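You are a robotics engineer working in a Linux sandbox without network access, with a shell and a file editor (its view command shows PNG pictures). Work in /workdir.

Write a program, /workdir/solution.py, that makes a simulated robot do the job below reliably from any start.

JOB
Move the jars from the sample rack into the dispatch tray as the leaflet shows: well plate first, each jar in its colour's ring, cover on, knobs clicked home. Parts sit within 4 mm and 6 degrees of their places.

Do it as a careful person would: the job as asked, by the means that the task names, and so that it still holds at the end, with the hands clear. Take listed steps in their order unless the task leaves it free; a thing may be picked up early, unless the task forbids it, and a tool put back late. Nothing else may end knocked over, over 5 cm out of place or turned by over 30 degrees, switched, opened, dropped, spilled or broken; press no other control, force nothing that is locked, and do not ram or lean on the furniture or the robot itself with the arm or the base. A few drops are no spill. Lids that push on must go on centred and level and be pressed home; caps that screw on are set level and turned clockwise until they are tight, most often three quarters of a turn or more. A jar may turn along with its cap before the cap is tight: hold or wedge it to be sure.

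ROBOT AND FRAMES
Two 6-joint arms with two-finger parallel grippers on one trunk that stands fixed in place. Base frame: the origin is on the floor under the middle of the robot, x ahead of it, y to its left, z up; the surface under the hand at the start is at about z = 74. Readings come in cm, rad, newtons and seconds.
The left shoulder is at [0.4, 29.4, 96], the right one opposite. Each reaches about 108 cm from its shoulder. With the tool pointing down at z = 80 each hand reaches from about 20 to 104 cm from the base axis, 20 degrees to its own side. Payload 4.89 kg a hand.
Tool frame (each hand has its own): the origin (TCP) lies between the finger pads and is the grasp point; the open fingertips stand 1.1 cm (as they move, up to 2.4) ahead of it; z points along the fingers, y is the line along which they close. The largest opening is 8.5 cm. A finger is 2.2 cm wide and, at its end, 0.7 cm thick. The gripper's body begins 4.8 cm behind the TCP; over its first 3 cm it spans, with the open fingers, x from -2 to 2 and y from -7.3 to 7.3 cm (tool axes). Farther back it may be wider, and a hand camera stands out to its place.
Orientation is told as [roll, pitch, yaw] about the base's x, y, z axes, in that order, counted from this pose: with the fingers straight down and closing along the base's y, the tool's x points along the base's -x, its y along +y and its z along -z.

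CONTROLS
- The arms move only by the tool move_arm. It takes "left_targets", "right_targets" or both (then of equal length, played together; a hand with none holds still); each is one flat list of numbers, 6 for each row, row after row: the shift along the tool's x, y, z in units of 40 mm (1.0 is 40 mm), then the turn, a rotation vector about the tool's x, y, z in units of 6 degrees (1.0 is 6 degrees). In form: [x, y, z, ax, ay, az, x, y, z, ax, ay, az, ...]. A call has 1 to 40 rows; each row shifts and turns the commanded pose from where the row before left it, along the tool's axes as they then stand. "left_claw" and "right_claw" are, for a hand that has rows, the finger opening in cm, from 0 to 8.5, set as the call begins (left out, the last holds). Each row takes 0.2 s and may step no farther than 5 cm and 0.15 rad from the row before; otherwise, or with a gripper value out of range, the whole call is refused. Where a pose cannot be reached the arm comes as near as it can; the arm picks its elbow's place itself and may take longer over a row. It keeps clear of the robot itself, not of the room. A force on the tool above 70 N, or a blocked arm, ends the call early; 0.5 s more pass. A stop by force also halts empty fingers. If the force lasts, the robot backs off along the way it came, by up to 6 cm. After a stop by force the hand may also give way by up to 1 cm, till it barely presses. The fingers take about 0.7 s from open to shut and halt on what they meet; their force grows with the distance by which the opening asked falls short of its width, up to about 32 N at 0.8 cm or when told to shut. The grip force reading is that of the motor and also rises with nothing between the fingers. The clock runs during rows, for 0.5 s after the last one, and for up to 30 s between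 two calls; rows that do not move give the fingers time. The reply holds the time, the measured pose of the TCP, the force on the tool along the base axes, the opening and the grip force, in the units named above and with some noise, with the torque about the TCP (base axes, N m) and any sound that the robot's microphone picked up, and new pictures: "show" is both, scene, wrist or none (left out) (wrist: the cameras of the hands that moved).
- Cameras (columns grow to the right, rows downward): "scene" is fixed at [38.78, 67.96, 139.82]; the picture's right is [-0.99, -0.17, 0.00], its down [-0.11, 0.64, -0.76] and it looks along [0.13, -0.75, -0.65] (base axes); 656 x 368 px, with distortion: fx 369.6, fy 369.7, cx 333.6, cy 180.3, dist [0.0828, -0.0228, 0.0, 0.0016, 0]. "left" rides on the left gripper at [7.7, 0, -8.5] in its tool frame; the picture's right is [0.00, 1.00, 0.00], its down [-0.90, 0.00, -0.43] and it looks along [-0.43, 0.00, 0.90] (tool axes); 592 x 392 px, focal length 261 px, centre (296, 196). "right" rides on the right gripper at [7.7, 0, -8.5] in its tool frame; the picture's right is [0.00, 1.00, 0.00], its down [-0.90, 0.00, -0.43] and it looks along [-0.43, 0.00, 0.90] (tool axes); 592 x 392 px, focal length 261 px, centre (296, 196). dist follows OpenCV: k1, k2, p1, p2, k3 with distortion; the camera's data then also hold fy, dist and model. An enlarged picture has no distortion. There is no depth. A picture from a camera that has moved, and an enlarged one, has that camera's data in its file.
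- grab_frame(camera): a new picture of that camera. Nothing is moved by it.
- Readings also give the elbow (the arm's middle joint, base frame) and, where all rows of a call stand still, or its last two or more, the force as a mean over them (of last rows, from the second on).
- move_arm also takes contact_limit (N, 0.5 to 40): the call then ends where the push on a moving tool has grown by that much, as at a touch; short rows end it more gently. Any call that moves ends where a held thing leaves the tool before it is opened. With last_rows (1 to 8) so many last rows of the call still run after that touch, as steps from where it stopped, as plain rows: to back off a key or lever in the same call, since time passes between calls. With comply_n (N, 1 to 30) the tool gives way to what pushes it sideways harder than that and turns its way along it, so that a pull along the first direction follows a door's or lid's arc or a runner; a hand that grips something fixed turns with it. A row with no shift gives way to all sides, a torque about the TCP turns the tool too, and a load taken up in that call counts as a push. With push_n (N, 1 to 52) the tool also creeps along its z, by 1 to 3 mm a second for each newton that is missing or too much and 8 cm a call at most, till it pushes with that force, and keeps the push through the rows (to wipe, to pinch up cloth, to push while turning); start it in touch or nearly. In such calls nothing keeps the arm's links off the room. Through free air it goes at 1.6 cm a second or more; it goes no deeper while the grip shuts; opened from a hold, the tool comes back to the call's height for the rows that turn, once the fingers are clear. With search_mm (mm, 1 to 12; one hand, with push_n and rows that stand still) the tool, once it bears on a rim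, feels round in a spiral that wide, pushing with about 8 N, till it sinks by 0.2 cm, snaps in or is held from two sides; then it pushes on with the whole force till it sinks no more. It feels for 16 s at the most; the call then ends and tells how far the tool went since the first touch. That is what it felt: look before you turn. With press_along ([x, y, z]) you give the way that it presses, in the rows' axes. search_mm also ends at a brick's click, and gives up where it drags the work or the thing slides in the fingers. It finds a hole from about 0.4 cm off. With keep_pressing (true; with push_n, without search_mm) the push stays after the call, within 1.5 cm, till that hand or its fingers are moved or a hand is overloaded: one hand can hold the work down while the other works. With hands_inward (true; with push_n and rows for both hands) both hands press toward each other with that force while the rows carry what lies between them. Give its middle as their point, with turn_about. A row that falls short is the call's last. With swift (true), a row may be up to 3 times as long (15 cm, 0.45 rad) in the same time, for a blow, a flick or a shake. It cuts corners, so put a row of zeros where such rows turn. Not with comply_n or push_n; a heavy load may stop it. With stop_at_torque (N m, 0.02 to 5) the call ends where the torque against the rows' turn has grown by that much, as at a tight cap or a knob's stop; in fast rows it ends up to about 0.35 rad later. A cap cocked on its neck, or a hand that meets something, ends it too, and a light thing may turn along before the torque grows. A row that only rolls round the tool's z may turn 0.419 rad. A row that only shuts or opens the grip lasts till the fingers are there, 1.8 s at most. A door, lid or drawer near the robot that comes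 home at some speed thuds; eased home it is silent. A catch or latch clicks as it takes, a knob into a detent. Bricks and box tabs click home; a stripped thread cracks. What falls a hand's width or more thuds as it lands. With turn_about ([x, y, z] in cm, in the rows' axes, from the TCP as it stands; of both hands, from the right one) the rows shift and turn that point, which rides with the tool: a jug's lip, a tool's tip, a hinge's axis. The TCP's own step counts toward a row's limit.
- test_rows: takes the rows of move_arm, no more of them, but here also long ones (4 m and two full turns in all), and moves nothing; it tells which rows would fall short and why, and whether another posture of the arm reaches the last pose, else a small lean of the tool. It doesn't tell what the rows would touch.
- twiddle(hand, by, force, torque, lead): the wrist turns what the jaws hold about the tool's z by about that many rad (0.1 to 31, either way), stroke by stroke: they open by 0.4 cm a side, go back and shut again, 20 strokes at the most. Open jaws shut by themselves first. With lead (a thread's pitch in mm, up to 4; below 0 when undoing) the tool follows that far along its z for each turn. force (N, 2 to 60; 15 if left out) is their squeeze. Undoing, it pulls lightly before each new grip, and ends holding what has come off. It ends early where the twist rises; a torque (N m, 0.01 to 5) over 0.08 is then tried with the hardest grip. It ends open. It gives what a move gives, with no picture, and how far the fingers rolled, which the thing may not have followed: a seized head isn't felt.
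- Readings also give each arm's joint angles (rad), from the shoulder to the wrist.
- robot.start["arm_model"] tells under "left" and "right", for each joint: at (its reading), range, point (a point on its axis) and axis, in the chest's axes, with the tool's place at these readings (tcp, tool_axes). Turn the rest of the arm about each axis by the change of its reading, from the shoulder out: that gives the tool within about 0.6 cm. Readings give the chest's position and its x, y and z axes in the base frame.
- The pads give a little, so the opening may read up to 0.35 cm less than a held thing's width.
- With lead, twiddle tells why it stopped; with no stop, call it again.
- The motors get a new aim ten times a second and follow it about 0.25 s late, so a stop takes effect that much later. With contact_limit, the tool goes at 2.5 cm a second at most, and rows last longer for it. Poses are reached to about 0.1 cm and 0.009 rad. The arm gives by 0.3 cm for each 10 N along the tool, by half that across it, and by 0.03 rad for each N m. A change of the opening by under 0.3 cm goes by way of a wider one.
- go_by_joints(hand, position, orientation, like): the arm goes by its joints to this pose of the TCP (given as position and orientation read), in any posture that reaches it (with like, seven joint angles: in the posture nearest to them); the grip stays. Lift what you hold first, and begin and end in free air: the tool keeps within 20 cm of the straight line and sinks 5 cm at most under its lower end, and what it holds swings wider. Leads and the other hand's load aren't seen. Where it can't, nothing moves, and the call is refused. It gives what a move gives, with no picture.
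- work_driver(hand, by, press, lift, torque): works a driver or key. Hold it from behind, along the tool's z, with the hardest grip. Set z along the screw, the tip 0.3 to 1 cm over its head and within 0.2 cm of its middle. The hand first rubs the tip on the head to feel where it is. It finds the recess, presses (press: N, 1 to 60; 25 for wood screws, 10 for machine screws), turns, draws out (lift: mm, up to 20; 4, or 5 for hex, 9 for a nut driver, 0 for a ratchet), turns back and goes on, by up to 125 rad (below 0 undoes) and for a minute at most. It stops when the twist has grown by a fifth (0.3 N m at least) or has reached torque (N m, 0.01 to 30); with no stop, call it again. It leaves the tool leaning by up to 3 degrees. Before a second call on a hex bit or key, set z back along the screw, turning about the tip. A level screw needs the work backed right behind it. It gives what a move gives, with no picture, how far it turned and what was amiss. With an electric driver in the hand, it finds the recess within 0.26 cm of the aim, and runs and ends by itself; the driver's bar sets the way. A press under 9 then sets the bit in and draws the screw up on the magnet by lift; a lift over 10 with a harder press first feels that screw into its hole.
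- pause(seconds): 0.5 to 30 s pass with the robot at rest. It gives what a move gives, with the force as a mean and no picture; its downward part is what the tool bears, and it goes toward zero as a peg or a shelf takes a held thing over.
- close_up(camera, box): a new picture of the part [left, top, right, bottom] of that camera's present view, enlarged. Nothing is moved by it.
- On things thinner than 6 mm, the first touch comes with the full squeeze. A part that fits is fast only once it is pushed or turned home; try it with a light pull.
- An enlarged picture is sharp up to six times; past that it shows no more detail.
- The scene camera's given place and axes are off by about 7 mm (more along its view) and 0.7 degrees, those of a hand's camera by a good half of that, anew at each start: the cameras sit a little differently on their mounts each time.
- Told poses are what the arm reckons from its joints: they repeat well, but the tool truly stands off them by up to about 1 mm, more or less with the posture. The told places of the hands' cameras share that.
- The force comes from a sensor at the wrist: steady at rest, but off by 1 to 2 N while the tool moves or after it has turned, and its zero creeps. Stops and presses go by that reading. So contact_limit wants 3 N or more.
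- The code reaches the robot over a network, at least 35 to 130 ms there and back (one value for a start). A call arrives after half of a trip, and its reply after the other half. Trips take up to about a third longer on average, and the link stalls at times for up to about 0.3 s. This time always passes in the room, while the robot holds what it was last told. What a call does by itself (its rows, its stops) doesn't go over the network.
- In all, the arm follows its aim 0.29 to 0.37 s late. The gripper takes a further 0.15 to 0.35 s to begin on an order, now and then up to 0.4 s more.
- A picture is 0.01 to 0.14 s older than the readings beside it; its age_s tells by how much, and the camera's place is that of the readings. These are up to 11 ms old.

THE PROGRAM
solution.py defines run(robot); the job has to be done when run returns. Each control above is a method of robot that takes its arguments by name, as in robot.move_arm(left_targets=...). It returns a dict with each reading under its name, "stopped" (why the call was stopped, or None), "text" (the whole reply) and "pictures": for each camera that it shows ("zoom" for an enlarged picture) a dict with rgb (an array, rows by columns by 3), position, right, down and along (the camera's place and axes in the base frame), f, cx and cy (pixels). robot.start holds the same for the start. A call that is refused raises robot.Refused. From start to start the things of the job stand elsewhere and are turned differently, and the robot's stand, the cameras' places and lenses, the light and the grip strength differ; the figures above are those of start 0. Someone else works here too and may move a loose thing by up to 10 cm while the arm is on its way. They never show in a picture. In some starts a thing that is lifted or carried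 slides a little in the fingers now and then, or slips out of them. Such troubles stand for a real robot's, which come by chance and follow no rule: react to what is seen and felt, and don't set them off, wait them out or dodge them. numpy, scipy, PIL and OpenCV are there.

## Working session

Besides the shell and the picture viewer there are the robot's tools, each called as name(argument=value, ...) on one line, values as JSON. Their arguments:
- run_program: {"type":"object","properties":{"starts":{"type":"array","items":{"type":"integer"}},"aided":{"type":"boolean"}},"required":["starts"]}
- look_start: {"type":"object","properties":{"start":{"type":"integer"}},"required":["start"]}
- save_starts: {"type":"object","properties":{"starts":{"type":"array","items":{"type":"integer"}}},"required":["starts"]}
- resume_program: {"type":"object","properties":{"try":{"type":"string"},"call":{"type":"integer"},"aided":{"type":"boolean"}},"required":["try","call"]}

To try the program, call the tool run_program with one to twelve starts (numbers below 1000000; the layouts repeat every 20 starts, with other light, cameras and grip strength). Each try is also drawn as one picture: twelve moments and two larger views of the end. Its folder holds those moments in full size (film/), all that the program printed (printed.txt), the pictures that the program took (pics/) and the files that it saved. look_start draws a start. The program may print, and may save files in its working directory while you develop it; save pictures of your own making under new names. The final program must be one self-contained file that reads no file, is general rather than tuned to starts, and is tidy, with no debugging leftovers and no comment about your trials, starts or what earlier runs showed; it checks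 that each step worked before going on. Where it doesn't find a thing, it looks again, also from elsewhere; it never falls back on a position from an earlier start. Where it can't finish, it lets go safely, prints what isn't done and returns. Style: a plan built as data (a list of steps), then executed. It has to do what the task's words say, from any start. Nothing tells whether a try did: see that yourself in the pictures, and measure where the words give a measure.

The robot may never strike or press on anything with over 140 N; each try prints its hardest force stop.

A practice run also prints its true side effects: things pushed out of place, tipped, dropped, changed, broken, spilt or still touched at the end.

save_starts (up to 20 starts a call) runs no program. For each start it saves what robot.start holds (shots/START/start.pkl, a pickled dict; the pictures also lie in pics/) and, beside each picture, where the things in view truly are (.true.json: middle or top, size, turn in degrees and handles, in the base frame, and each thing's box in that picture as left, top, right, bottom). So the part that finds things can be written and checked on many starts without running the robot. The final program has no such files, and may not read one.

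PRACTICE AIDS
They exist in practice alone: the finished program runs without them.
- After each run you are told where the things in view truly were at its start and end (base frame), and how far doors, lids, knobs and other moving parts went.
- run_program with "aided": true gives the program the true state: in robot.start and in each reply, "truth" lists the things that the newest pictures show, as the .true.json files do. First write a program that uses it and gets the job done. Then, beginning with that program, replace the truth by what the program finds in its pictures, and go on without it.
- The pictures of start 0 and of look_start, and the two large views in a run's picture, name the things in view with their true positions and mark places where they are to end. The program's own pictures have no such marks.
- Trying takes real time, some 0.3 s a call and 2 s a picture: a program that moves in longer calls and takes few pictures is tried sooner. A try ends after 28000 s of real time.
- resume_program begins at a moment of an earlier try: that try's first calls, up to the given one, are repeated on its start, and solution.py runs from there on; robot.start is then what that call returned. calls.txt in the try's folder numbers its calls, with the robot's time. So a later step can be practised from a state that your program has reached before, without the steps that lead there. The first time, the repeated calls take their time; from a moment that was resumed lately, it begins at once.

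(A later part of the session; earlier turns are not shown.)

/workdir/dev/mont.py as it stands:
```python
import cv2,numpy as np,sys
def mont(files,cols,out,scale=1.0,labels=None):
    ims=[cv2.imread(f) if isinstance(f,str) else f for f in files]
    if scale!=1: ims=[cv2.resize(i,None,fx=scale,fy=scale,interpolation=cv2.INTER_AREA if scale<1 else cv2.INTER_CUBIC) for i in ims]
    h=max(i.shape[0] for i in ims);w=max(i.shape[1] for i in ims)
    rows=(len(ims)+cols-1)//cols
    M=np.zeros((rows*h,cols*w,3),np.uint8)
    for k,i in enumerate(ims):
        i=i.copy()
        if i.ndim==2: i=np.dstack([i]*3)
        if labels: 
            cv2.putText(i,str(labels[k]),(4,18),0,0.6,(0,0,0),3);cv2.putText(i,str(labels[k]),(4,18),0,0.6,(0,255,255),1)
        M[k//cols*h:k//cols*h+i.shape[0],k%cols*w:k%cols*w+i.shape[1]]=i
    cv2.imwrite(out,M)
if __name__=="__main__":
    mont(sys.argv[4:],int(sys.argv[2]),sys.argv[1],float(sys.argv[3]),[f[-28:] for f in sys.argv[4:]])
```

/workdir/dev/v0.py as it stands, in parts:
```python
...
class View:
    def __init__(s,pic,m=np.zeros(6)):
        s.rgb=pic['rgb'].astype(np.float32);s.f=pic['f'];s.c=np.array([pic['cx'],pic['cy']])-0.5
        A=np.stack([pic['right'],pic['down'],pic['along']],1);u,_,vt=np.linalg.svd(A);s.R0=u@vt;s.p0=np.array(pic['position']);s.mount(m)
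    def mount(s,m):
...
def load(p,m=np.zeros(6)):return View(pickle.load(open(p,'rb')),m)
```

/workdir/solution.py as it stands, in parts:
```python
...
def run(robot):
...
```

View /workdir/view/a.png

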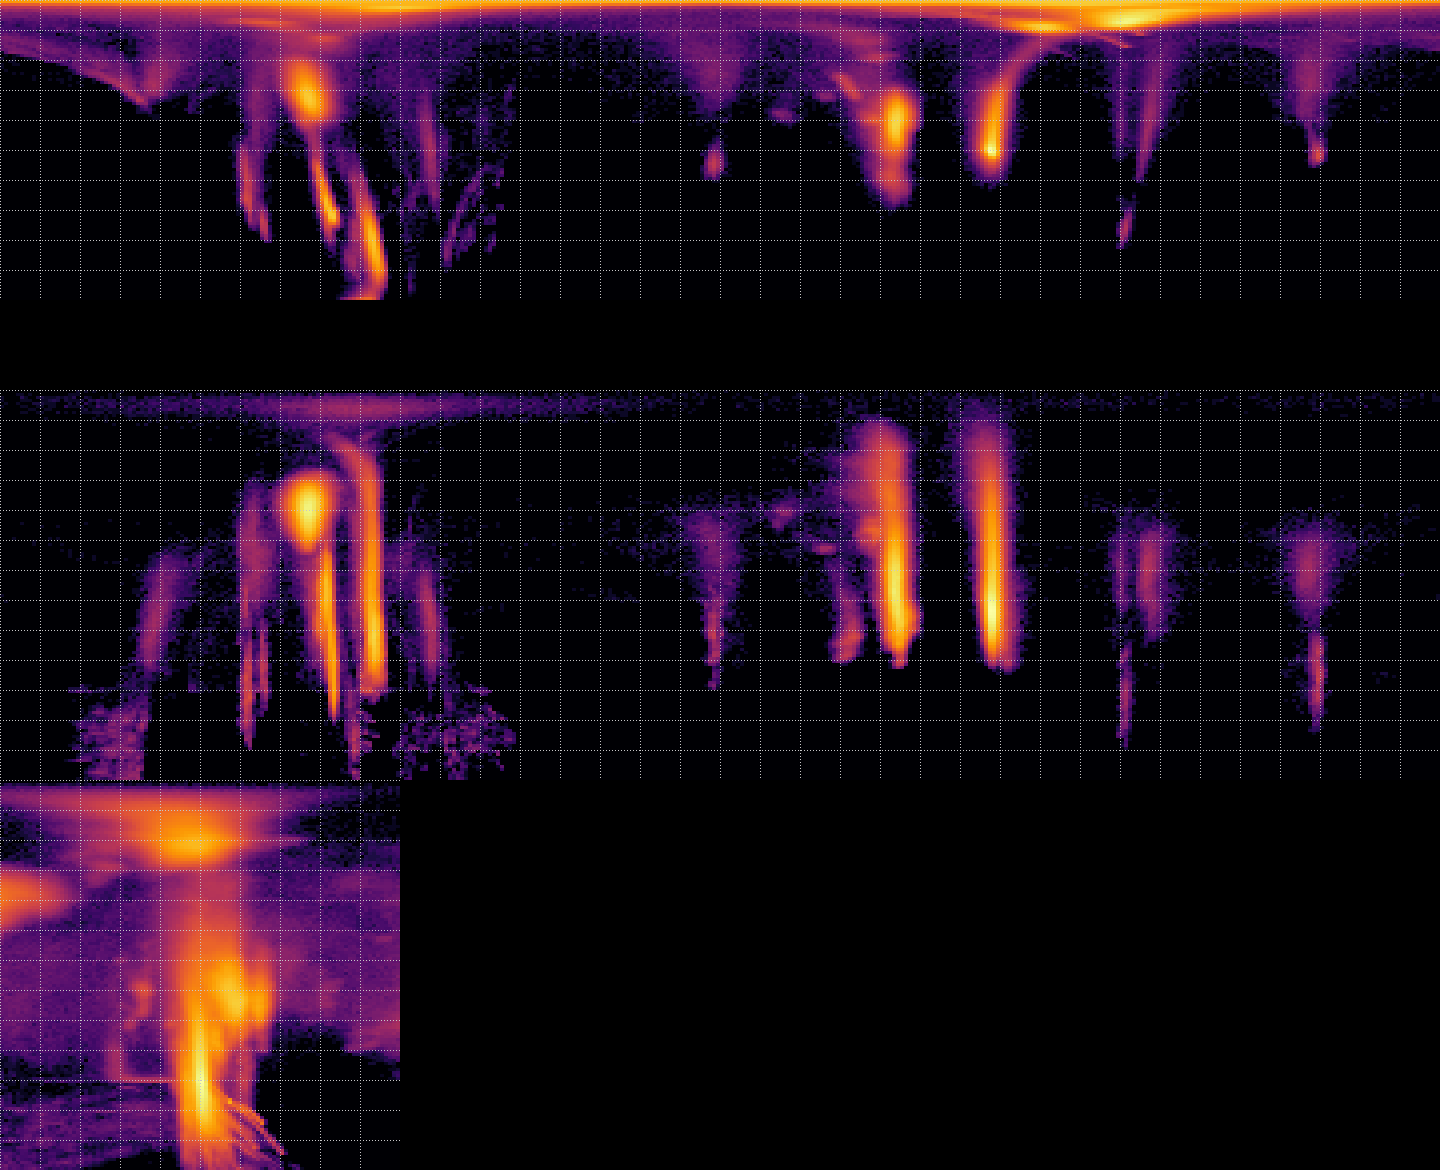

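View /workdir/view/b.png

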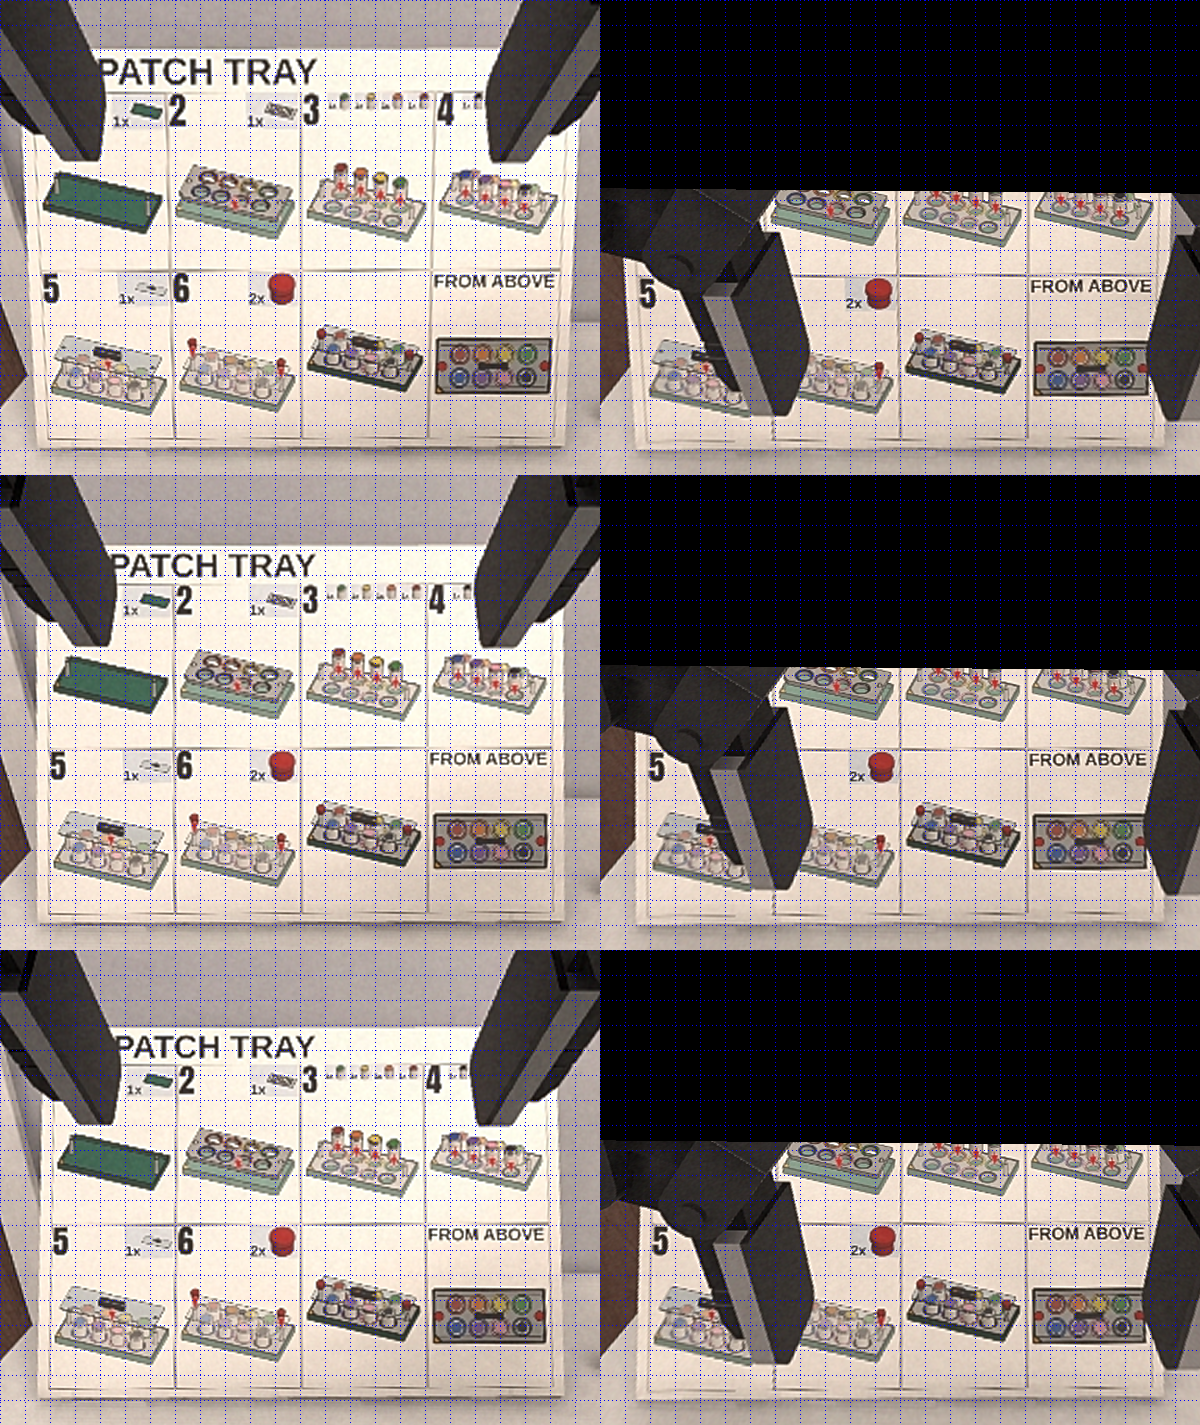

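```bash
cd /workdir; mkdir -p src; cat > src/a_head.py <<'E'
"""Pack the powder jars into the dispatch tray as its leaflet shows.

PLAN, at the end of this file, lists the steps; run() executes them. Lengths are in cm and
angles in rad. Poses are 4 x 4 matrices in the base frame, with z counted from the table top.
"""
from dataclasses import dataclass
from functools import cached_property
from itertools import product
from typing import Callable, NamedTuple

import cv2
import numpy as np
from scipy.ndimage import gaussian_filter1d
from scipy.optimize import least_squares
from scipy.spatial import cKDTree
from scipy.spatial.transform import Rotation


class Trouble(Exception):
    """A step did not go as it should."""


# ---------------------------------------------------------------- geometry

inverse = np.linalg.inv
UP = np.array([0.0, 0.0, 1.0])


def length(vectors):
    return np.linalg.norm(vectors, axis=-1)


def unit(vectors):
    return vectors / np.maximum(length(vectors), 1e-9)[..., None]


def wrapped(angle):
    return (angle + np.pi) % (2 * np.pi) - np.pi


def ramp(value, zero, one):
    return np.clip((value - zero) / (one - zero), 0, 1)


def frame(position=(0, 0, 0), yaw=0.0, pitch=0.0, roll=0.0):
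    pose = np.eye(4)
    pose[:3, :3] = Rotation.from_euler("xyz", [roll, pitch, yaw]).as_matrix()
    pose[:3, 3] = position
    return pose


def motion(step):
    """The pose reached by a shift and a rotation vector."""
    pose = np.eye(4)
    pose[:3, :3] = Rotation.from_rotvec(step[3:6]).as_matrix()
    pose[:3, 3] = step[:3]
    return pose


def step_between(start, end):
    """Shift and rotation vector from one pose to another, in the axes of the first."""
    change = inverse(start) @ end
    return np.r_[change[:3, 3], Rotation.from_matrix(change[:3, :3]).as_rotvec()]


def raised(pose, height):
    pose = pose.copy()
    pose[..., 2, 3] += height
    return pose


def placed(pose, points):
    """Points given in the frame of a pose (or of each of several), in the outer frame."""
    return np.asarray(points, float) @ np.swapaxes(pose[..., :3, :3], -1, -2) + (
        pose[..., None, :3, 3] if pose.ndim > 2 else pose[:3, 3])


def heading(pose):
    return np.arctan2(pose[1, 0], pose[0, 0])


def lean(pose):
    return np.arccos(np.clip(pose[2, 2], -1, 1))


def circle(radius, count, centre=(0, 0)):
    angles = np.arange(count) * 2 * np.pi / count
    return np.c_[np.cos(angles), np.sin(angles)] * radius + centre


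def lattice(*spans, pitch):
    """Points that fill the box with these (low, high) spans."""
    axes = [np.linspace(low, high, int(np.ceil((high - low) / pitch)) + 1) for low, high in spans]
    return np.stack(np.meshgrid(*axes), -1).reshape(-1, len(spans))


def at_height(points, height):
    return np.concatenate([points, np.full(points.shape[:-1] + (1,), float(height))], -1)


E
cat > src/b_parts.py <<'E'
# ---------------------------------------------------------------- the parts
# Each part's frame lies in the middle of its foot, with x along its length.

WELLS = {"red": (-7.8, 2.7), "orange": (-2.6, 2.7), "yellow": (2.6, 2.7), "green": (7.8, 2.7),
         "blue": (-7.8, -2.7), "purple": (-2.6, -2.7), "pink": (2.6, -2.7), "black": (7.8, -2.7)}
INKS = {"red": (0.85, 0.25, 0.2), "orange": (1.1, 0.6, 0.15), "yellow": (1.1, 1.0, 0.2),
        "green": (0.3, 0.7, 0.3), "blue": (0.2, 0.4, 0.85), "purple": (0.6, 0.35, 0.8),
        "pink": (1.1, 0.75, 0.85), "black": (0.15, 0.15, 0.15)}
POST_X = 11.9
TRAY_FLOOR, TRAY_RIM, POST_SHOULDER, POST_TOP = 0.4, 2.2, 5.8, 7.2
PLATE_TOP, JAR_TOP, KNOB_TOP, COVER_SHEET, COVER_TOP = 1.4, 5.2, 1.8, 0.3, 2.6
LEAFLET_SLOPE = np.radians(62)


class Patch(NamedTuple):
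    """Points at one height of a part that show a certain colour ('not ...': any other)."""
    colour: str
    height: float
    points: np.ndarray


class Outline(NamedTuple):
    """Points on a part's visible edges."""
    points: np.ndarray
    outward: np.ndarray
    contrast: np.ndarray  # colour inside the edge less colour outside it
    rounding: np.ndarray  # radius of the edge; the point is that radius's centre
    wall: np.ndarray      # height of a wall of the same colour under the edge


class Solid(NamedTuple):
    """A box, or with a radius an upright cylinder, about the origin of its pose."""
    pose: np.ndarray
    half: tuple
    radius: float = 0.0

    def distance(self, points):
        over = np.abs((points - self.pose[:3, 3]) @ self.pose[:3, :3]) - self.half
        side = length(np.maximum(over[..., :2], 0)) + np.minimum(over[..., :2].max(-1), 0)
        over = np.stack([side - self.radius, over[..., 2]], -1)
        return length(np.maximum(over, 0)) + np.minimum(over.max(-1), 0)

    def points(self):
        core = lattice(*[(-half, half) for half in self.half], pitch=1.3)
        if self.radius:
            core = (core[:, None] + at_height(circle(self.radius, 10), 0)).reshape(-1, 3)
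        return placed(self.pose, core)


def block(size_x, size_y, top):
    return Solid(frame((0, 0, top / 2)), (size_x / 2, size_y / 2, top / 2))


def column(radius, top, x=0.0):
    return Solid(frame((x, 0, top / 2)), (0, 0, top / 2), radius)


def edge(points, outward, height, contrast, rounding=0.0, wall=0.0):
    count = len(points)
    return Outline(at_height(points - rounding * outward, height - rounding), at_height(outward, 0),
                   np.tile(contrast, (count, 1)), np.full(count, rounding), np.full(count, wall))


def round_edge(radius, height, contrast, centre=(0, 0), **form):
    return edge(circle(radius, 48, centre), circle(1, 48), height, contrast, **form)


def rectangle(size_x, size_y, corner, pitch):
    """Points along a rectangle's sides, short of its corners, and their outward normals."""
    points, outward = [], []
    for sign in (-1, 1):
        x, y = sign * size_x / 2, sign * size_y / 2
        for side, normal in (
                (lattice((corner - abs(x), abs(x) - corner), (y, y), pitch=pitch), (0, sign)),
                (lattice((x, x), (corner - abs(y), abs(y) - corner), pitch=pitch), (sign, 0))):
            points.append(side)
            outward.append(np.tile(normal, (len(side), 1)))
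    return np.concatenate(points), np.concatenate(outward).astype(float)


def border(size_x, size_y):
    return rectangle(size_x, size_y, 0.2, 0.5)[0]


def joined(*outlines):
    return Outline(*map(np.concatenate, zip(*outlines)))


def printed(colour, left, right, up):
    """A line of the leaflet's print, so far up its sloping board."""
    back = up * np.cos(LEAFLET_SLOPE)
    return Patch(colour, up * np.sin(LEAFLET_SLOPE), lattice((left, right), (back, back), pitch=0.5))


class Shape(NamedTuple):
    patches: list
    solids: list
    outline: Outline = None
    period: float = 0.0  # the turn after which it looks the same again; 0 if it is round


TRAY = Shape(
    [Patch("tray", TRAY_RIM, border(25.6, 11.8)),
     Patch("not tray", TRAY_RIM, border(29.0, 15.2)),
     Patch("key", TRAY_RIM, circle(0.25, 4, (-12.5, -5.6)))],
    [block(26.8, 13.0, TRAY_RIM), column(0.5, POST_TOP, -POST_X), column(0.5, POST_TOP, POST_X)],
    edge(*rectangle(26.8, 13.0, 0.7, 0.35), TRAY_RIM, (-0.6, 0.15, 0.0), rounding=0.15, wall=1.9),
    2 * np.pi)

PLATE = Shape(
    [Patch(colour, PLATE_TOP, circle(2.15, 20, well)) for colour, well in WELLS.items()],
    [block(25.8, 12.0, PLATE_TOP)],
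    joined(*[round_edge(2.4, PLATE_TOP, np.subtract(INKS[colour], 1), well)
             for colour, well in WELLS.items()]),
    2 * np.pi)

COVER = Shape(
    [Patch("handle", COVER_TOP, border(6.2, 0.6)),
     Patch("smoke", COVER_SHEET, border(24.4, 8.2)),
     Patch("not smoke", COVER_SHEET, border(27.2, 11.0))],
    [block(25.8, 9.6, COVER_SHEET), block(7.0, 1.4, COVER_TOP)],
    joined(edge(*rectangle(25.8, 9.6, 1.0, 0.4), COVER_SHEET, (-0.3, -0.25, -0.25), wall=0.3),
           edge(*rectangle(7.0, 1.4, 0.4, 0.15), COVER_TOP, (-0.35, -0.4, -0.4),
                rounding=0.25, wall=1.9)),
    np.pi)

KNOB = Shape(
    [Patch("knob", KNOB_TOP, circle(0.8, 16)),
     Patch("knob", KNOB_TOP, circle(0.3, 8)),
     Patch("not knob", KNOB_TOP, circle(1.45, 24))],
    [column(1.1, KNOB_TOP)],
    round_edge(1.1, KNOB_TOP, (0.25, -0.45, -0.2), rounding=0.25, wall=0.5))

RACK = Shape(
    [Patch("rack", 1.5, border(21.3, 10.3)),
     Patch("rack", 1.5, lattice((-10, 10), (0, 0), pitch=1)),
     Patch("not rack", 1.5, border(24.3, 13.3))],
    [block(22.5, 11.5, 1.6)], period=np.pi)

LEAFLET = Shape(
    [printed("ink", 11.3, 19.7, 4.8), printed("ink", 11.3, 19.7, 8.5),
     printed("ink", 1.3, 9.2, 6.8), printed("red", -2.0, -1.0, 12.8),
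     printed("not ink", -19, 19, 2.0), printed("not ink", -19, 19, 10.6),
     printed("not ink", -19, 19, 15.6)],
    [Solid(frame(roll=LEAFLET_SLOPE) @ frame((0, 14.9, -8)), (21.1, 15.1, 8))], period=2 * np.pi)


def jar_shape(colour):
    return Shape(
        [Patch(colour, JAR_TOP, circle(1.1, 24)),
         Patch("not " + colour, JAR_TOP, circle(1.62, 24)),
         Patch("white", JAR_TOP, circle(1.6, 24))],
        [column(1.8, JAR_TOP)],
        round_edge(1.35, JAR_TOP, np.subtract(INKS[colour], 1.1)))


E
cat > src/c_vision.py <<'E'
# ---------------------------------------------------------------- seeing

# Lowest and highest hue in degrees, and the saturation and brightness that count in full.
HUES = {"red": (-12, 13, 0.45, 0.4), "orange": (15, 40, 0.5, 0.5), "yellow": (42, 75, 0.4, 0.5),
        "green": (90, 140, 0.35, 0.35), "blue": (208, 243, 0.4, 0.35),
        "purple": (247, 293, 0.3, 0.35), "pink": (297, 354, 0.16, 0.6),
        "knob": (-12, 14, 0.5, 0.55), "key": (28, 75, 0.45, 0.4), "rack": (26, 42, 0.55, 0.2),
        "tray": (138, 176, 0.25, 0.15), "cloth": (178, 206, 0.28, 0.08)}


def white_of(rgb):
    """The colour in which a picture shows the table."""
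    pixels = rgb[::3, ::3].reshape(-1, 3)
    pixels = pixels[np.ptp(pixels, axis=1) <= 0.3 * pixels.max(1)]
    pixels = pixels[np.argsort(pixels.sum(1))]
    level = pixels[int(0.78 * len(pixels))].mean()
    unclipped = pixels[pixels.max(1) < 252]
    tint = np.median(unclipped[int(0.7 * len(unclipped)):], axis=0)
    return tint * level / tint.mean()


def camera_pose(picture):
    pose = np.eye(4)
    axes = np.column_stack([picture["right"], picture["down"], picture["along"]])
    pose[:3, :3] = Rotation.from_matrix(axes).as_matrix()
    pose[:3, 3] = picture["position"]
    return pose


class View:
    """A hand camera's picture, white balanced, with the poses of the camera and the tool."""

    def __init__(self, picture, camera, tool, fingers, white=None):
        rgb = picture["rgb"].astype(np.float32)
        self.white = white_of(rgb) if white is None else white
        self.rgb = rgb / self.white.astype(np.float32)
        self.size = np.array(rgb.shape[1::-1])
        self.focal = picture["f"]
        self.centre = np.array([picture["cx"], picture["cy"]]) - 0.5
        self.camera, self.tool, self.fingers = camera, tool, fingers
        self._likeness = {}

    @property
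    def eye(self):
        return self.camera[:3, 3]

    def pixels(self, points):
        local = (points - self.eye) @ self.camera[:3, :3]
        return self.centre + self.focal * local[..., :2] / np.maximum(local[..., 2:], 1e-3)

    def sample(self, image, points):
        """The image's values where the points (in rows and columns) appear; 0 outside it."""
        where = np.clip(self.pixels(points), -9, 9999).astype(np.float32)
        return cv2.remap(image, where[..., 0], where[..., 1], cv2.INTER_LINEAR)

    @cached_property
    def unobstructed(self):
        """An image that is 0 where the fingers are and 1 elsewhere."""
        columns, rows = np.meshgrid(*[np.arange(1.5, size, 4) for size in self.size])
        rays = unit(at_height((np.dstack([columns, rows]) - self.centre) / self.focal, 1))
        balls = placed(inverse(self.camera) @ self.tool, self.fingers[:, :3])
        grazing = np.sqrt(np.maximum(length(balls) ** 2 - self.fingers[:, 3] ** 2, 0))
        free = (rays @ balls.T < grazing).all(-1).astype(np.float32)
        return cv2.resize(free, tuple(self.size), interpolation=cv2.INTER_LINEAR)

    def shows(self, points, solids=()):
        """Which points are in the picture and hidden neither by a finger nor by a solid."""
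        where = self.pixels(points)
        shown = ((where > 3) & (where < self.size - 4)).all(1)
        away, rays = length(self.eye - points), unit(self.eye - points)
        balls = placed(self.tool, self.fingers[:, :3]) - points[:, None]
        along = np.clip(np.einsum("pbk,pk->pb", balls, rays), 0, away[:, None])
        shown &= (length(balls - along[..., None] * rays[:, None]) > self.fingers[:, 3] + 0.1).all(1)
        if solids:
            travelled = np.full(len(points), 0.3)
            for _ in range(20):
                reached = points + rays * np.minimum(travelled, away)[:, None]
                room = np.min([solid.distance(reached) for solid in solids], axis=0)
                shown &= room > 0.1
                travelled += np.maximum(room, 0.6)
        return shown

    @cached_property
    def _hsv(self):
        return cv2.split(cv2.cvtColor(cv2.GaussianBlur(self.rgb, (0, 0), 0.5), cv2.COLOR_RGB2HSV))

    def likeness(self, colour):
        """An image of how well each pixel has the named colour, from 0 to 1."""
        if colour not in self._likeness:
            self._likeness[colour] = self._rate(colour).astype(np.float32)
        return self._likeness[colour]

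    def _rate(self, colour):
        hue, saturation, value = self._hsv
        if colour.startswith("not "):
            return 1 - self.likeness(colour[4:])
        if colour in HUES:
            low, high, rich, bright = HUES[colour]
            off = np.abs((hue - (low + high) / 2 + 180) % 360 - 180) - (high - low) / 2
            return (ramp(off, 2, -2) * ramp(saturation, rich / 2, rich)
                    * ramp(value, 0.6 * bright, bright))
        if colour == "smoke":
            red, green, blue = cv2.split(cv2.GaussianBlur(self.rgb, (0, 0), 1.2))
            coolness = 1 - 2 * red / np.maximum(green + blue, 0.1)
            return ramp(coolness, 0.025, 0.06) * ramp(saturation, 0.3, 0.2) * ramp(value, 0.3, 0.4)
        return {"white": ramp(saturation, 0.4, 0.2) * ramp(value, 0.55, 0.8),
                "table": ramp(saturation, 0.14, 0.08) * ramp(value, 0.55, 0.7),
                "black": ramp(value, 0.55, 0.35) * ramp(saturation * value, 0.13, 0.08),
                "handle": ramp(value, 0.55, 0.42) * ramp(saturation * value, 0.1, 0.06),
                "ink": ramp(value * (1 - saturation), 0.8, 0.55)}[colour]


def colour_match(view, shape, pose, solids=()):
    """How well the part's colours show where this pose puts them, from 0 to 1."""
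    shares = []
    for patch in shape.patches:
        points = placed(pose, at_height(patch.points, patch.height))
        shown = view.shows(points, solids)
        if shown.mean() > 0.25:
            shares.append(view.sample(view.likeness(patch.colour), points[None, shown]).mean())
    return np.exp(np.log(np.maximum(shares, 0.02)).mean()) if shares else 0.0


def scan(view, shape, centre, span, pitch, yaws, base):
    """Rate the part's colours on a grid of places; gives the grid, best ratings and their yaws."""
    margin = int(max(length(patch.points).max() for patch in shape.patches) / pitch) + 2
    ticks = np.arange(-int(span / pitch) - margin, int(span / pitch) + margin + 1) * pitch
    grid = np.dstack(np.meshgrid(centre[0] + ticks, centre[1] + ticks))
    layers = {}
    for colour, height, _ in shape.patches:
        evidence = (view.likeness(colour) - 0.4) * view.unobstructed
        layer = view.sample(evidence, at_height(grid, base + height)) + 0.4
        layers[colour, height] = layer
    inner = len(ticks) - 2 * margin
    ratings = np.zeros((len(yaws), inner, inner), np.float32)
    for rating, yaw in zip(ratings, yaws):
        turn = frame(yaw=yaw)[:2, :2]
        for colour, height, points in shape.patches:
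            cells = np.rint(points @ turn.T / pitch).astype(int) + margin
            total = sum(layers[colour, height][y:y + inner, x:x + inner] for x, y in cells)
            rating += np.log(np.maximum(total / len(cells), 0.02)) / len(shape.patches)
        rating[:] = cv2.GaussianBlur(np.exp(rating), (3, 3), 0.6)
    return grid[margin:-margin, margin:-margin], ratings.max(0), np.asarray(yaws)[ratings.argmax(0)]


def search(view, shape, count=1, base=0.0):
    """The most likely poses of the part in a picture, going by its colours."""
    span = min(1.1 * view.eye[2], 45)
    centre = view.eye[:2] + 0.8 * span * view.camera[:2, 2]
    small = max(length(patch.points).max() for patch in shape.patches) < 5
    turn = 0.26 if small else 0.087
    yaws = np.arange(0, shape.period or turn, turn)
    grid, ratings, turns = scan(view, shape, centre, span, 0.2 if small else 0.5, yaws, base)
    poses = []
    for _ in range(count):
        best = np.unravel_index(ratings.argmax(), ratings.shape)
        if ratings[best] < 0.45:
            break
        near = turns[best] + (np.linspace(-turn, turn, 13) if shape.period else np.zeros(1))
        places, finer, angles = scan(view, shape, grid[best], 1.0, 0.1, near, base)
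        top = finer > finer.max() - 0.01
        poses.append(frame((*places[top].mean(0), base), angles[top].mean()))
        ratings[length(grid - grid[best]) < 2] = 0
    return poses


class Fit(NamedTuple):
    pose: np.ndarray
    support: float  # share of the edge points in view at which an edge was found
    shown: float    # share of the edge points that are in view
    spread: np.ndarray  # covariance of the pose's shift and turn

    def doubt(self, point):
        """Standard deviation of where a point of the part lies, seen from above."""
        lever = np.c_[np.eye(3), np.cross(np.eye(3), point).T][:2]
        return np.sqrt(np.trace(lever @ self.spread @ lever.T))


def silhouette(view, outline, pose):
    """The outline's points as the camera sees them, and the way across each edge."""
    points, outward = placed(pose, outline.points), outline.outward @ pose[:3, :3].T
    facing = np.einsum("pk,pk->p", view.eye - points, outward) > 0
    points = points - np.outer(facing * outline.wall, pose[:3, 2])
    across = unit(np.cross(points - view.eye, np.cross(pose[:3, 2], outward)))
    return points + across * outline.rounding[:, None], across


def edge_offsets(view, points, across, contrast, window):
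    """How far across each point its edge lies, and how much of the expected contrast it has."""
    pixel = np.median(length(points - view.eye)) / view.focal
    blur = max(0.9 * pixel, window / 12)
    ticks = np.arange(-window - 3 * blur, window + 3 * blur, blur / 2)
    lines = points[:, None] + ticks[:, None] * across[:, None]
    profile = np.einsum("ptk,pk->pt", view.sample(view.rgb, lines),
                        contrast / length(contrast)[:, None] ** 2)
    slope = -gaussian_filter1d(profile, 2.0, axis=1, order=1, mode="nearest")
    where = view.pixels(lines)
    outside = ((where < 0) | (where > view.size - 1)).any(-1)
    slope[gaussian_filter1d(outside.astype(float), 2.0, axis=1) > 0.001] = 0
    peak = (slope * (1 - 0.4 * (ticks / ticks[0]) ** 2))[:, 4:-4].argmax(1) + 4
    before, top, after = (slope[np.arange(len(peak)), peak + shift] for shift in (-1, 0, 1))
    between = np.clip((after - before) / np.maximum(2 * (2 * top - before - after), 1e-6), -1, 1)
    return ticks[peak] + between * blur / 2, 5 * top


def fit(view, shape, guess, freedom, window, solids=()):
    """Move the part from a guess till its outline lies on the picture's edges.

    freedom holds how far off the guess may be in each shift and turn, in the part's axes.
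    """
    outline, pose = shape.outline, guess
    prior = np.diag(np.maximum(freedom, 1e-5) ** -2.0)
    shown = view.shows(silhouette(view, outline, pose)[0], solids)
    if shown.sum() < 8:
        return Fit(guess, 0.0, shown.mean(), inverse(prior))
    for narrowing in (1, 0.7, 0.4, 0.2, 0.1):
        points, across = (part[shown] for part in silhouette(view, outline, pose))
        pixel = np.median(length(points - view.eye)) / view.focal
        tolerance = max(1.2 * pixel, 0.05)
        reach = max(window * narrowing, 2.2 * tolerance)
        offsets, strength = edge_offsets(view, points, across, outline.contrast[shown], reach)
        axes = pose[:3, :3]
        slopes = np.c_[across @ axes, np.cross(points - pose[:3, 3], across) @ axes]
        drift, step = step_between(guess, pose), np.zeros(6)
        for cutoff in np.geomspace(2 * reach, max(reach / 3, 1.5 * tolerance), 6):
            misfit = np.minimum(np.abs(offsets - slopes @ step) / cutoff, 1)
            weights = ramp(strength, 0.05, 0.25) * (1 - misfit ** 2) ** 2 / tolerance ** 2
            normal = slopes.T @ (weights[:, None] * slopes) + prior
            step = np.linalg.solve(normal, slopes.T @ (weights * offsets) - prior @ drift)
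        pose = pose @ motion(step)
    found = (np.abs(offsets - slopes @ step) < tolerance) & (strength > 0.12)
    return Fit(pose, found.mean(), shown.mean(), inverse(normal))


E
cat > src/d_hand.py <<'E'
# ---------------------------------------------------------------- the hands

FINGERS_DOWN = np.diag([-1.0, 1.0, -1.0, 1.0])
CAMERA_MOUNT = frame((7.7, 0, -8.5), pitch=-0.4447) @ frame(yaw=np.pi / 2)
FULL_OPENING = 8.5


def fingertip(opening):
    """How far the fingertips stand ahead of the TCP; they swing forward as they close."""
    return np.sqrt(5.75 ** 2 - (opening / 2 - 0.57) ** 2) - 3.3


def finger_balls(opening):
    """Balls (x, y, z, radius) that make up the fingers and their links, in the tool's frame."""
    pad, tip, spread = opening / 2, fingertip(opening), opening / FULL_OPENING
    knuckle = np.array([5.2 + spread, -6.4 - 2.3 * spread])
    joint = np.array([pad + 2.2, tip - 5.2])
    rows = [(pad + 0.38, tip - back, 0.38, (-0.76, 0, 0.76)) for back in (0.38, 1.0, 1.6)]
    rows += [(pad + 0.7, tip - back, 0.7, (-0.5, 0.5)) for back in (2.4, 3.2)]
    rows += [(pad + 1.0, tip - 4.5, 1.0, (-1, 1)), (pad / 2 + 1.0, tip / 2 - 6.1, 0.9, (-1.1, 1.1))]
    rows += [(*(joint + share * (knuckle - joint)), 1.1, (-0.7, 0.7)) for share in (0, 0.33, 0.67, 1)]
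    return np.array([(x, side * y, z, radius)
                     for y, z, radius, across in rows for x in across for side in (-1, 1)])


E
cat > dev/lib.py <<'E'
import sys,glob,json,pickle,time
sys.path.insert(0,'/workdir/dev')
from mont import mont
import types
S=types.ModuleType('S');sys.modules['S']=S
exec(compile(''.join(open(f).read() for f in sorted(glob.glob('/workdir/src/*.py'))),'sol','exec'),S.__dict__)
from S import *
np.set_printoptions(precision=3,suppress=True,linewidth=160)
def mkview(pic,m=np.zeros(6),opening=8.5,white=None,table=74.):
    told=raised(camera_pose(pic),-table)
    return View(pic,told@motion(m),told@inverse(CAMERA_MOUNT),finger_balls(opening),white)
def truth_poses(things):
    out={}
    for t in things:
        n=t['name']
        if 'yaw' not in t: continue
        T=frame((*t['centre'][:2],t['foot_top_z'][0]-74),np.radians(t['yaw']))
        k={'dispatch tray':'tray','well plate':'plate','jar cover':'cover','sample rack':'rack','leaflet':'leaflet','press knob':'knob'}.get(n,n.split()[0])
        if k=='leaflet': T=T@frame((0,-9.65,0))
        out.setdefault(k,[]).append(T)
    return out
def bgr(v): return (v.rgb*v.white).clip(0,255).astype(np.uint8)[...,::-1].copy()
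E
cat > dev/t1.py <<'E'
from lib import *
print(CAMERA_MOUNT)
SH={'tray':TRAY,'plate':PLATE,'cover':COVER,'rack':RACK,'leaflet':LEAFLET,'knob':KNOB,**{c:jar_shape(c) for c in WELLS}}
rows=[];tm={k:0 for k in SH}
for i in range(0,60):
  s=pickle.load(open(f'shots/{i}/start.pkl','rb'))
  for c in('left','right'):
    v=mkview(s['pictures'][c]);tr=truth_poses(json.load(open(f'shots/{i}/pics/000_{c}.true.json'))['things'])
    for k,sh in SH.items():
        if k not in tr: continue
        t=time.time();ps=search(v,sh,3 if k=='knob' else 1);tm[k]+=time.time()-t
        hit=set()
        for p in ps:
            f=fit(v,sh,p,[1,1,.5,0,0,.1 if sh.period else 0],0.5 if sh.period else 0.3) if sh.outline else Fit(p,1,1,0)
            m=colour_match(v,sh,f.pose)
            d=[length(f.pose[:2,3]-T[:2,3]) for T in tr[k]];j=np.argmin(d)
            dy=(wrapped((heading(f.pose)-heading(tr[k][j]))*2*np.pi/sh.period)*sh.period/2/np.pi) if sh.period else 0
            ok=d[j]<2.5 and abs(dy)<0.1
            if ok:hit.add(j)
            vis=np.mean([v.shows(placed(f.pose,at_height(q.points,q.height))).mean() for q in sh.patches])
            rows.append((k,i,c,ok,m,f.support,vis,d[j],dy,length(v.eye[:2]-f.pose[:2,3])/v.eye[2],f.pose[2,3],*step_between(tr[k][j],f.pose)[:2]))
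        for j,T in enumerate(tr[k]):
            vis=np.mean([v.shows(placed(T,at_height(q.points,q.height))).mean() for q in sh.patches])
            if j not in hit and vis>0.9: print('missed',k,i,c,round(length(v.eye[:2]-T[:2,3])/v.eye[2],2))
pickle.dump(rows,open('dev/rows.pkl','wb'))
for k in SH:
    G=np.array([r[4:] for r in rows if r[0]==k and r[3] and r[6]>0.7]);B=[r for r in rows if r[0]==k and not r[3] and r[6]>0.7]
    print(k,'t %.2f'%(tm[k]/120),len(G),'match',np.percentile(G[:,0],[0,10,50]),'support',np.percentile(G[:,1],[0,10,50]),'d',np.percentile(G[:,3],[50,100]),'dy',abs(G[:,4]).max().round(3),'z',np.percentile(G[:,6],[5,50,95]),G[:,7:].mean(0))
    for b in sorted(B,key=lambda r:-r[4]*r[5])[:4]: print('    false',b[1:3],np.array(b[4:]))
E
time python3 dev/t1.py
```

```text
[[ 0.    -0.903 -0.43   7.7  ]
 [ 1.     0.     0.     0.   ]
 [ 0.    -0.43   0.903 -8.5  ]
 [ 0.     0.     0.     1.   ]]
missed plate 1 left 1.01
missed plate 2 left 0.65
missed black 2 left 1.69
missed black 2 right 0.91
missed plate 3 left 0.58
missed plate 4 left 0.29
missed pink 4 left 1.18
missed tray 6 left 0.45
missed plate 6 left 0.24
missed cover 7 left 0.55
missed pink 7 left 1.28
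missed plate 8 left 0.05
missed plate 10 left 0.53
missed plate 11 left 0.26
missed yellow 11 left 1.35
missed plate 12 left 0.73
missed black 12 right 1.34
missed plate 13 left 0.78
missed blue 13 left 1.49
missed plate 14 left 0.63
missed tray 15 left 0.31
missed plate 15 left 0.33
missed pink 16 right 0.68
missed plate 20 left 0.53
missed plate 22 left 0.83
missed purple 22 left 1.44
missed plate 23 left 0.55
missed plate 24 left 0.08
missed plate 25 left 0.39
missed tray 26 left 0.36
missed plate 26 left 0.31
missed red 29 right 1.21
missed plate 30 left 0.26
missed plate 31 left 0.57
missed plate 32 left 0.71
missed plate 33 left 0.4
missed plate 34 left 0.7
missed plate 37 left 0.42
missed tray 38 left 0.33
missed plate 38 left 0.62
missed plate 39 left 0.48
missed red 40 right 1.33
missed black 42 right 1.23
missed plate 43 left 0.51
missed plate 44 left 0.42
missed plate 46 left 0.42
missed tray 48 left 0.53
missed plate 48 left 0.39
missed pink 48 right 0.8
missed plate 50 left 0.3
missed tray 51 left 0.58
missed plate 51 left 0.51
missed plate 52 left 0.52
missed black 52 left 1.65
missed blue 53 left 1.36
missed pink 53 left 1.23
missed plate 57 left 0.51
missed blue 59 left 1.38
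tray t 0.44 40 match [0.969 0.977 0.981] support [0.874 0.894 0.968] d [0.398 0.894] dy 0.016 z [-1.13  -0.13   0.471] [-0.007  0.022]
    false (12, 'right') [ 0.862  0.612  0.867  5.327  3.14   1.15  -1.457  5.294  0.59 ]
    false (58, 'right') [ 0.866  0.599  0.978  3.492  3.136  0.842 -0.94   3.421  0.702]
    false (37, 'right') [ 0.863  0.594  0.924  5.654 -3.141  0.682 -0.724  5.648  0.253]
    false (38, 'left') [ 0.855  0.587  1.     4.993 -3.141  0.394 -0.534  4.992 -0.082]
plate t 0.28 11 match [0.918 0.921 0.991] support [0.852 0.864 0.875] d [0.325 0.862] dy 0.009 z [-0.03   0.296  0.754] [-0.025  0.1  ]
cover t 0.23 93 match [0.882 0.935 0.987] support [0.863 0.937 0.996] d [0.389 1.073] dy 0.019 z [-0.635  0.121  0.849] [0.011 0.001]
    false (40, 'right') [ 0.818  0.688  0.801  2.81  -0.003  1.378 -0.226  2.748 -0.584]
    false (55, 'right') [ 0.683  0.573  0.828  5.428  0.     1.102  0.022  5.383 -0.701]
rack t 0.21 101 match [0.723 0.809 0.911] support [1. 1. 1.] d [0.508 1.787] dy 0.039 z [0. 0. 0.] [-0.205  0.152]
    false (22, 'left') [ 0.712  1.     0.772  4.647 -0.019  1.341  0.    -0.374  4.632]
    false (2, 'left') [ 0.687  1.     0.936  6.6   -0.007  1.175  0.    -0.492  6.582]
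    false (33, 'left') [ 0.664  1.     0.825  4.673 -0.005  1.129  0.    -0.168  4.67 ]
    false (30, 'left') [ 0.657  1.     0.838  5.985 -0.069  0.958  0.    -0.12   5.983]
leaflet t 0.33 27 match [0.832 0.906 0.941] support [1. 1. 1.] d [0.592 1.438] dy 0.047 z [0. 0. 0.] [-0.157  0.004]
    false (59, 'right') [  0.885   1.      0.934  34.68    3.022   0.448   0.     20.138 -28.235]
    false (8, 'right') [ 0.87   1.     0.741 51.305 -0.131  0.787  0.    50.403 -9.582]
    false (37, 'left') [  0.857   1.      0.898  28.062   2.979   0.53    0.      7.342 -27.085]
    false (20, 'left') [ 0.849  1.     0.803 21.413 -1.683  0.899  0.    20.932 -4.515]
knob t 0.07 100 match [0.898 0.943 0.975] support [0.636 0.75  0.927] d [0.505 1.331] dy 0.0 z [-0.22   0.061  0.182] [0.109 0.039]
    false (17, 'left') [  0.875   0.75    1.     51.767   0.      1.166   0.084  48.454 -18.223]
    false (4, 'left') [ 0.857  0.708  1.    54.056  0.     1.03   0.19  30.679 44.507]
    false (26, 'left') [ 0.86   0.688  1.    52.565  0.     0.992  0.208 31.51  42.073]
    false (6, 'left') [ 0.859  0.688  1.    52.988  0.     1.04   0.192 32.762 41.646]
red t 0.05 53 match [0.815 0.927 0.977] support [0.875 0.958 1.   ] d [0.574 1.63 ] dy 0.0 z [-0.545 -0.294 -0.024] [ 0.074 -0.065]
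    false (36, 'left') [  0.79    0.792   1.     52.985   0.      1.089  -0.092  10.06  -52.022]
    false (26, 'left') [ 0.808  0.771  1.    46.138  0.     0.902 -0.171 24.936 38.819]
    false (44, 'left') [  0.79    0.771   1.     65.161   0.      1.083  -0.08  -14.971  63.418]
    false (18, 'left') [  0.805   0.75    1.     51.855   0.      1.146  -0.003 -49.31   16.045]
orange t 0.05 76 match [0.791 0.948 0.997] support [0.857 1.    1.   ] d [0.487 2.254] dy 0.0 z [-0.749 -0.38  -0.122] [0.081 0.082]
    false (39, 'left') [ 0.777  0.729  1.     3.758  0.     1.294  0.013 -3.623 -1.   ]
    false (46, 'left') [0.764 0.729 1.    4.495 0.    1.39  0.079 2.952 3.389]
    false (13, 'left') [ 0.741  0.744  0.889  3.668  0.     1.063 -0.07   0.248 -3.659]
    false (56, 'left') [0.777 0.708 1.    6.585 0.    1.296 0.09  4.164 5.101]
yellow t 0.05 72 match [0.578 0.945 0.996] support [0.354 1.    1.   ] d [0.608 2.248] dy 0.0 z [-0.652 -0.389 -0.092] [ 0.248 -0.034]
    false (11, 'left') [ 0.78   0.729  1.     3.553  0.     1.261 -0.033  3.071 -1.787]
    false (39, 'left') [0.788 0.667 1.    4.088 0.    1.429 0.021 2.99  2.787]
    false (15, 'left') [ 0.758  0.688  1.     5.563  0.     1.188 -0.014  5.005  2.428]
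    false (8, 'left') [ 0.685  0.604  1.     3.461  0.     1.006 -0.088  0.563  3.415]
green t 0.05 47 match [0.64  0.954 1.   ] support [0.854 0.946 1.   ] d [0.503 1.231] dy 0.0 z [-0.628 -0.212 -0.002] [-0.07  -0.019]
    false (39, 'left') [ 0.644  0.708  1.     3.318  0.     1.131 -0.121  3.094 -1.198]
    false (57, 'left') [  0.573   0.458   1.     32.746   0.      0.369   0.071 -32.719   1.339]
    false (12, 'left') [  0.58    0.438   1.     54.894   0.      0.858   0.081  53.388 -12.772]
    false (56, 'left') [  0.557   0.438   1.     57.041   0.      0.512   0.012 -56.216   9.664]
blue t 0.05 73 match [0.69  0.961 0.988] support [0.562 0.896 1.   ] d [0.48  1.811] dy 0.0 z [-0.566 -0.287 -0.057] [-0.045  0.162]
    false (53, 'left') [ 0.781  0.729  1.     5.049  0.     1.243  0.016 -4.364  2.54 ]
    false (59, 'left') [ 0.771  0.729  1.     5.533  0.     1.231 -0.091  4.979  2.414]
    false (46, 'left') [ 0.628  0.667  1.     3.171  0.     1.199 -0.087 -2.835 -1.42 ]
    false (19, 'left') [0.603 0.595 0.75  3.586 0.    1.109 0.087 2.583 2.488]
purple t 0.05 68 match [0.84  0.958 0.992] support [0.783 0.89  1.   ] d [0.542 1.682] dy 0.0 z [-0.528 -0.222 -0.007] [ 0.104 -0.022]
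    false (50, 'left') [ 0.786  0.729  1.     4.712  0.     1.25   0.085 -0.173  4.709]
    false (30, 'left') [ 0.801  0.708  1.     5.705  0.     1.297  0.067 -1.258  5.565]
    false (33, 'left') [ 0.693  0.729  1.     2.651  0.     1.137 -0.106 -2.204  1.473]
    false (23, 'left') [ 0.646  0.729  1.     3.468  0.     0.935 -0.166 -3.453  0.317]
pink t 0.05 60 match [0.961 0.989 1.   ] support [0.792 0.894 0.969] d [0.472 2.111] dy 0.0 z [-0.61  -0.348 -0.148] [-0.057  0.065]
    false (7, 'left') [ 0.839  0.812  1.     3.287  0.     1.194 -0.146  3.109  1.066]
    false (48, 'right') [0.819 0.729 1.    4.404 0.    0.682 0.086 0.725 4.344]
    false (27, 'left') [ 0.835  0.708  1.     4.31   0.     1.364 -0.063  4.099  1.333]
    false (4, 'left') [ 0.772  0.729  1.     3.611  0.     1.095 -0.049  0.731 -3.536]
black t 0.06 55 match [0.699 0.816 0.947] support [0.917 0.958 1.   ] d [0.47  1.667] dy 0.0 z [-0.62  -0.301 -0.077] [-0.075 -0.002]
    false (42, 'right') [0.739 0.75  1.    3.978 0.    1.136 0.002 2.75  2.874]
    false (22, 'left') [  0.664   0.833   1.     43.573   0.      1.46   -0.347  25.306 -35.472]
    false (12, 'right') [0.771 0.708 1.    5.722 0.    1.188 0.015 5.305 2.145]
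    false (40, 'left') [  0.697   0.771   1.     81.608   0.      1.372  -0.099 -50.203  64.339]
real	4m14.594s
user	4m13.909s
sys	0m4.652s
```

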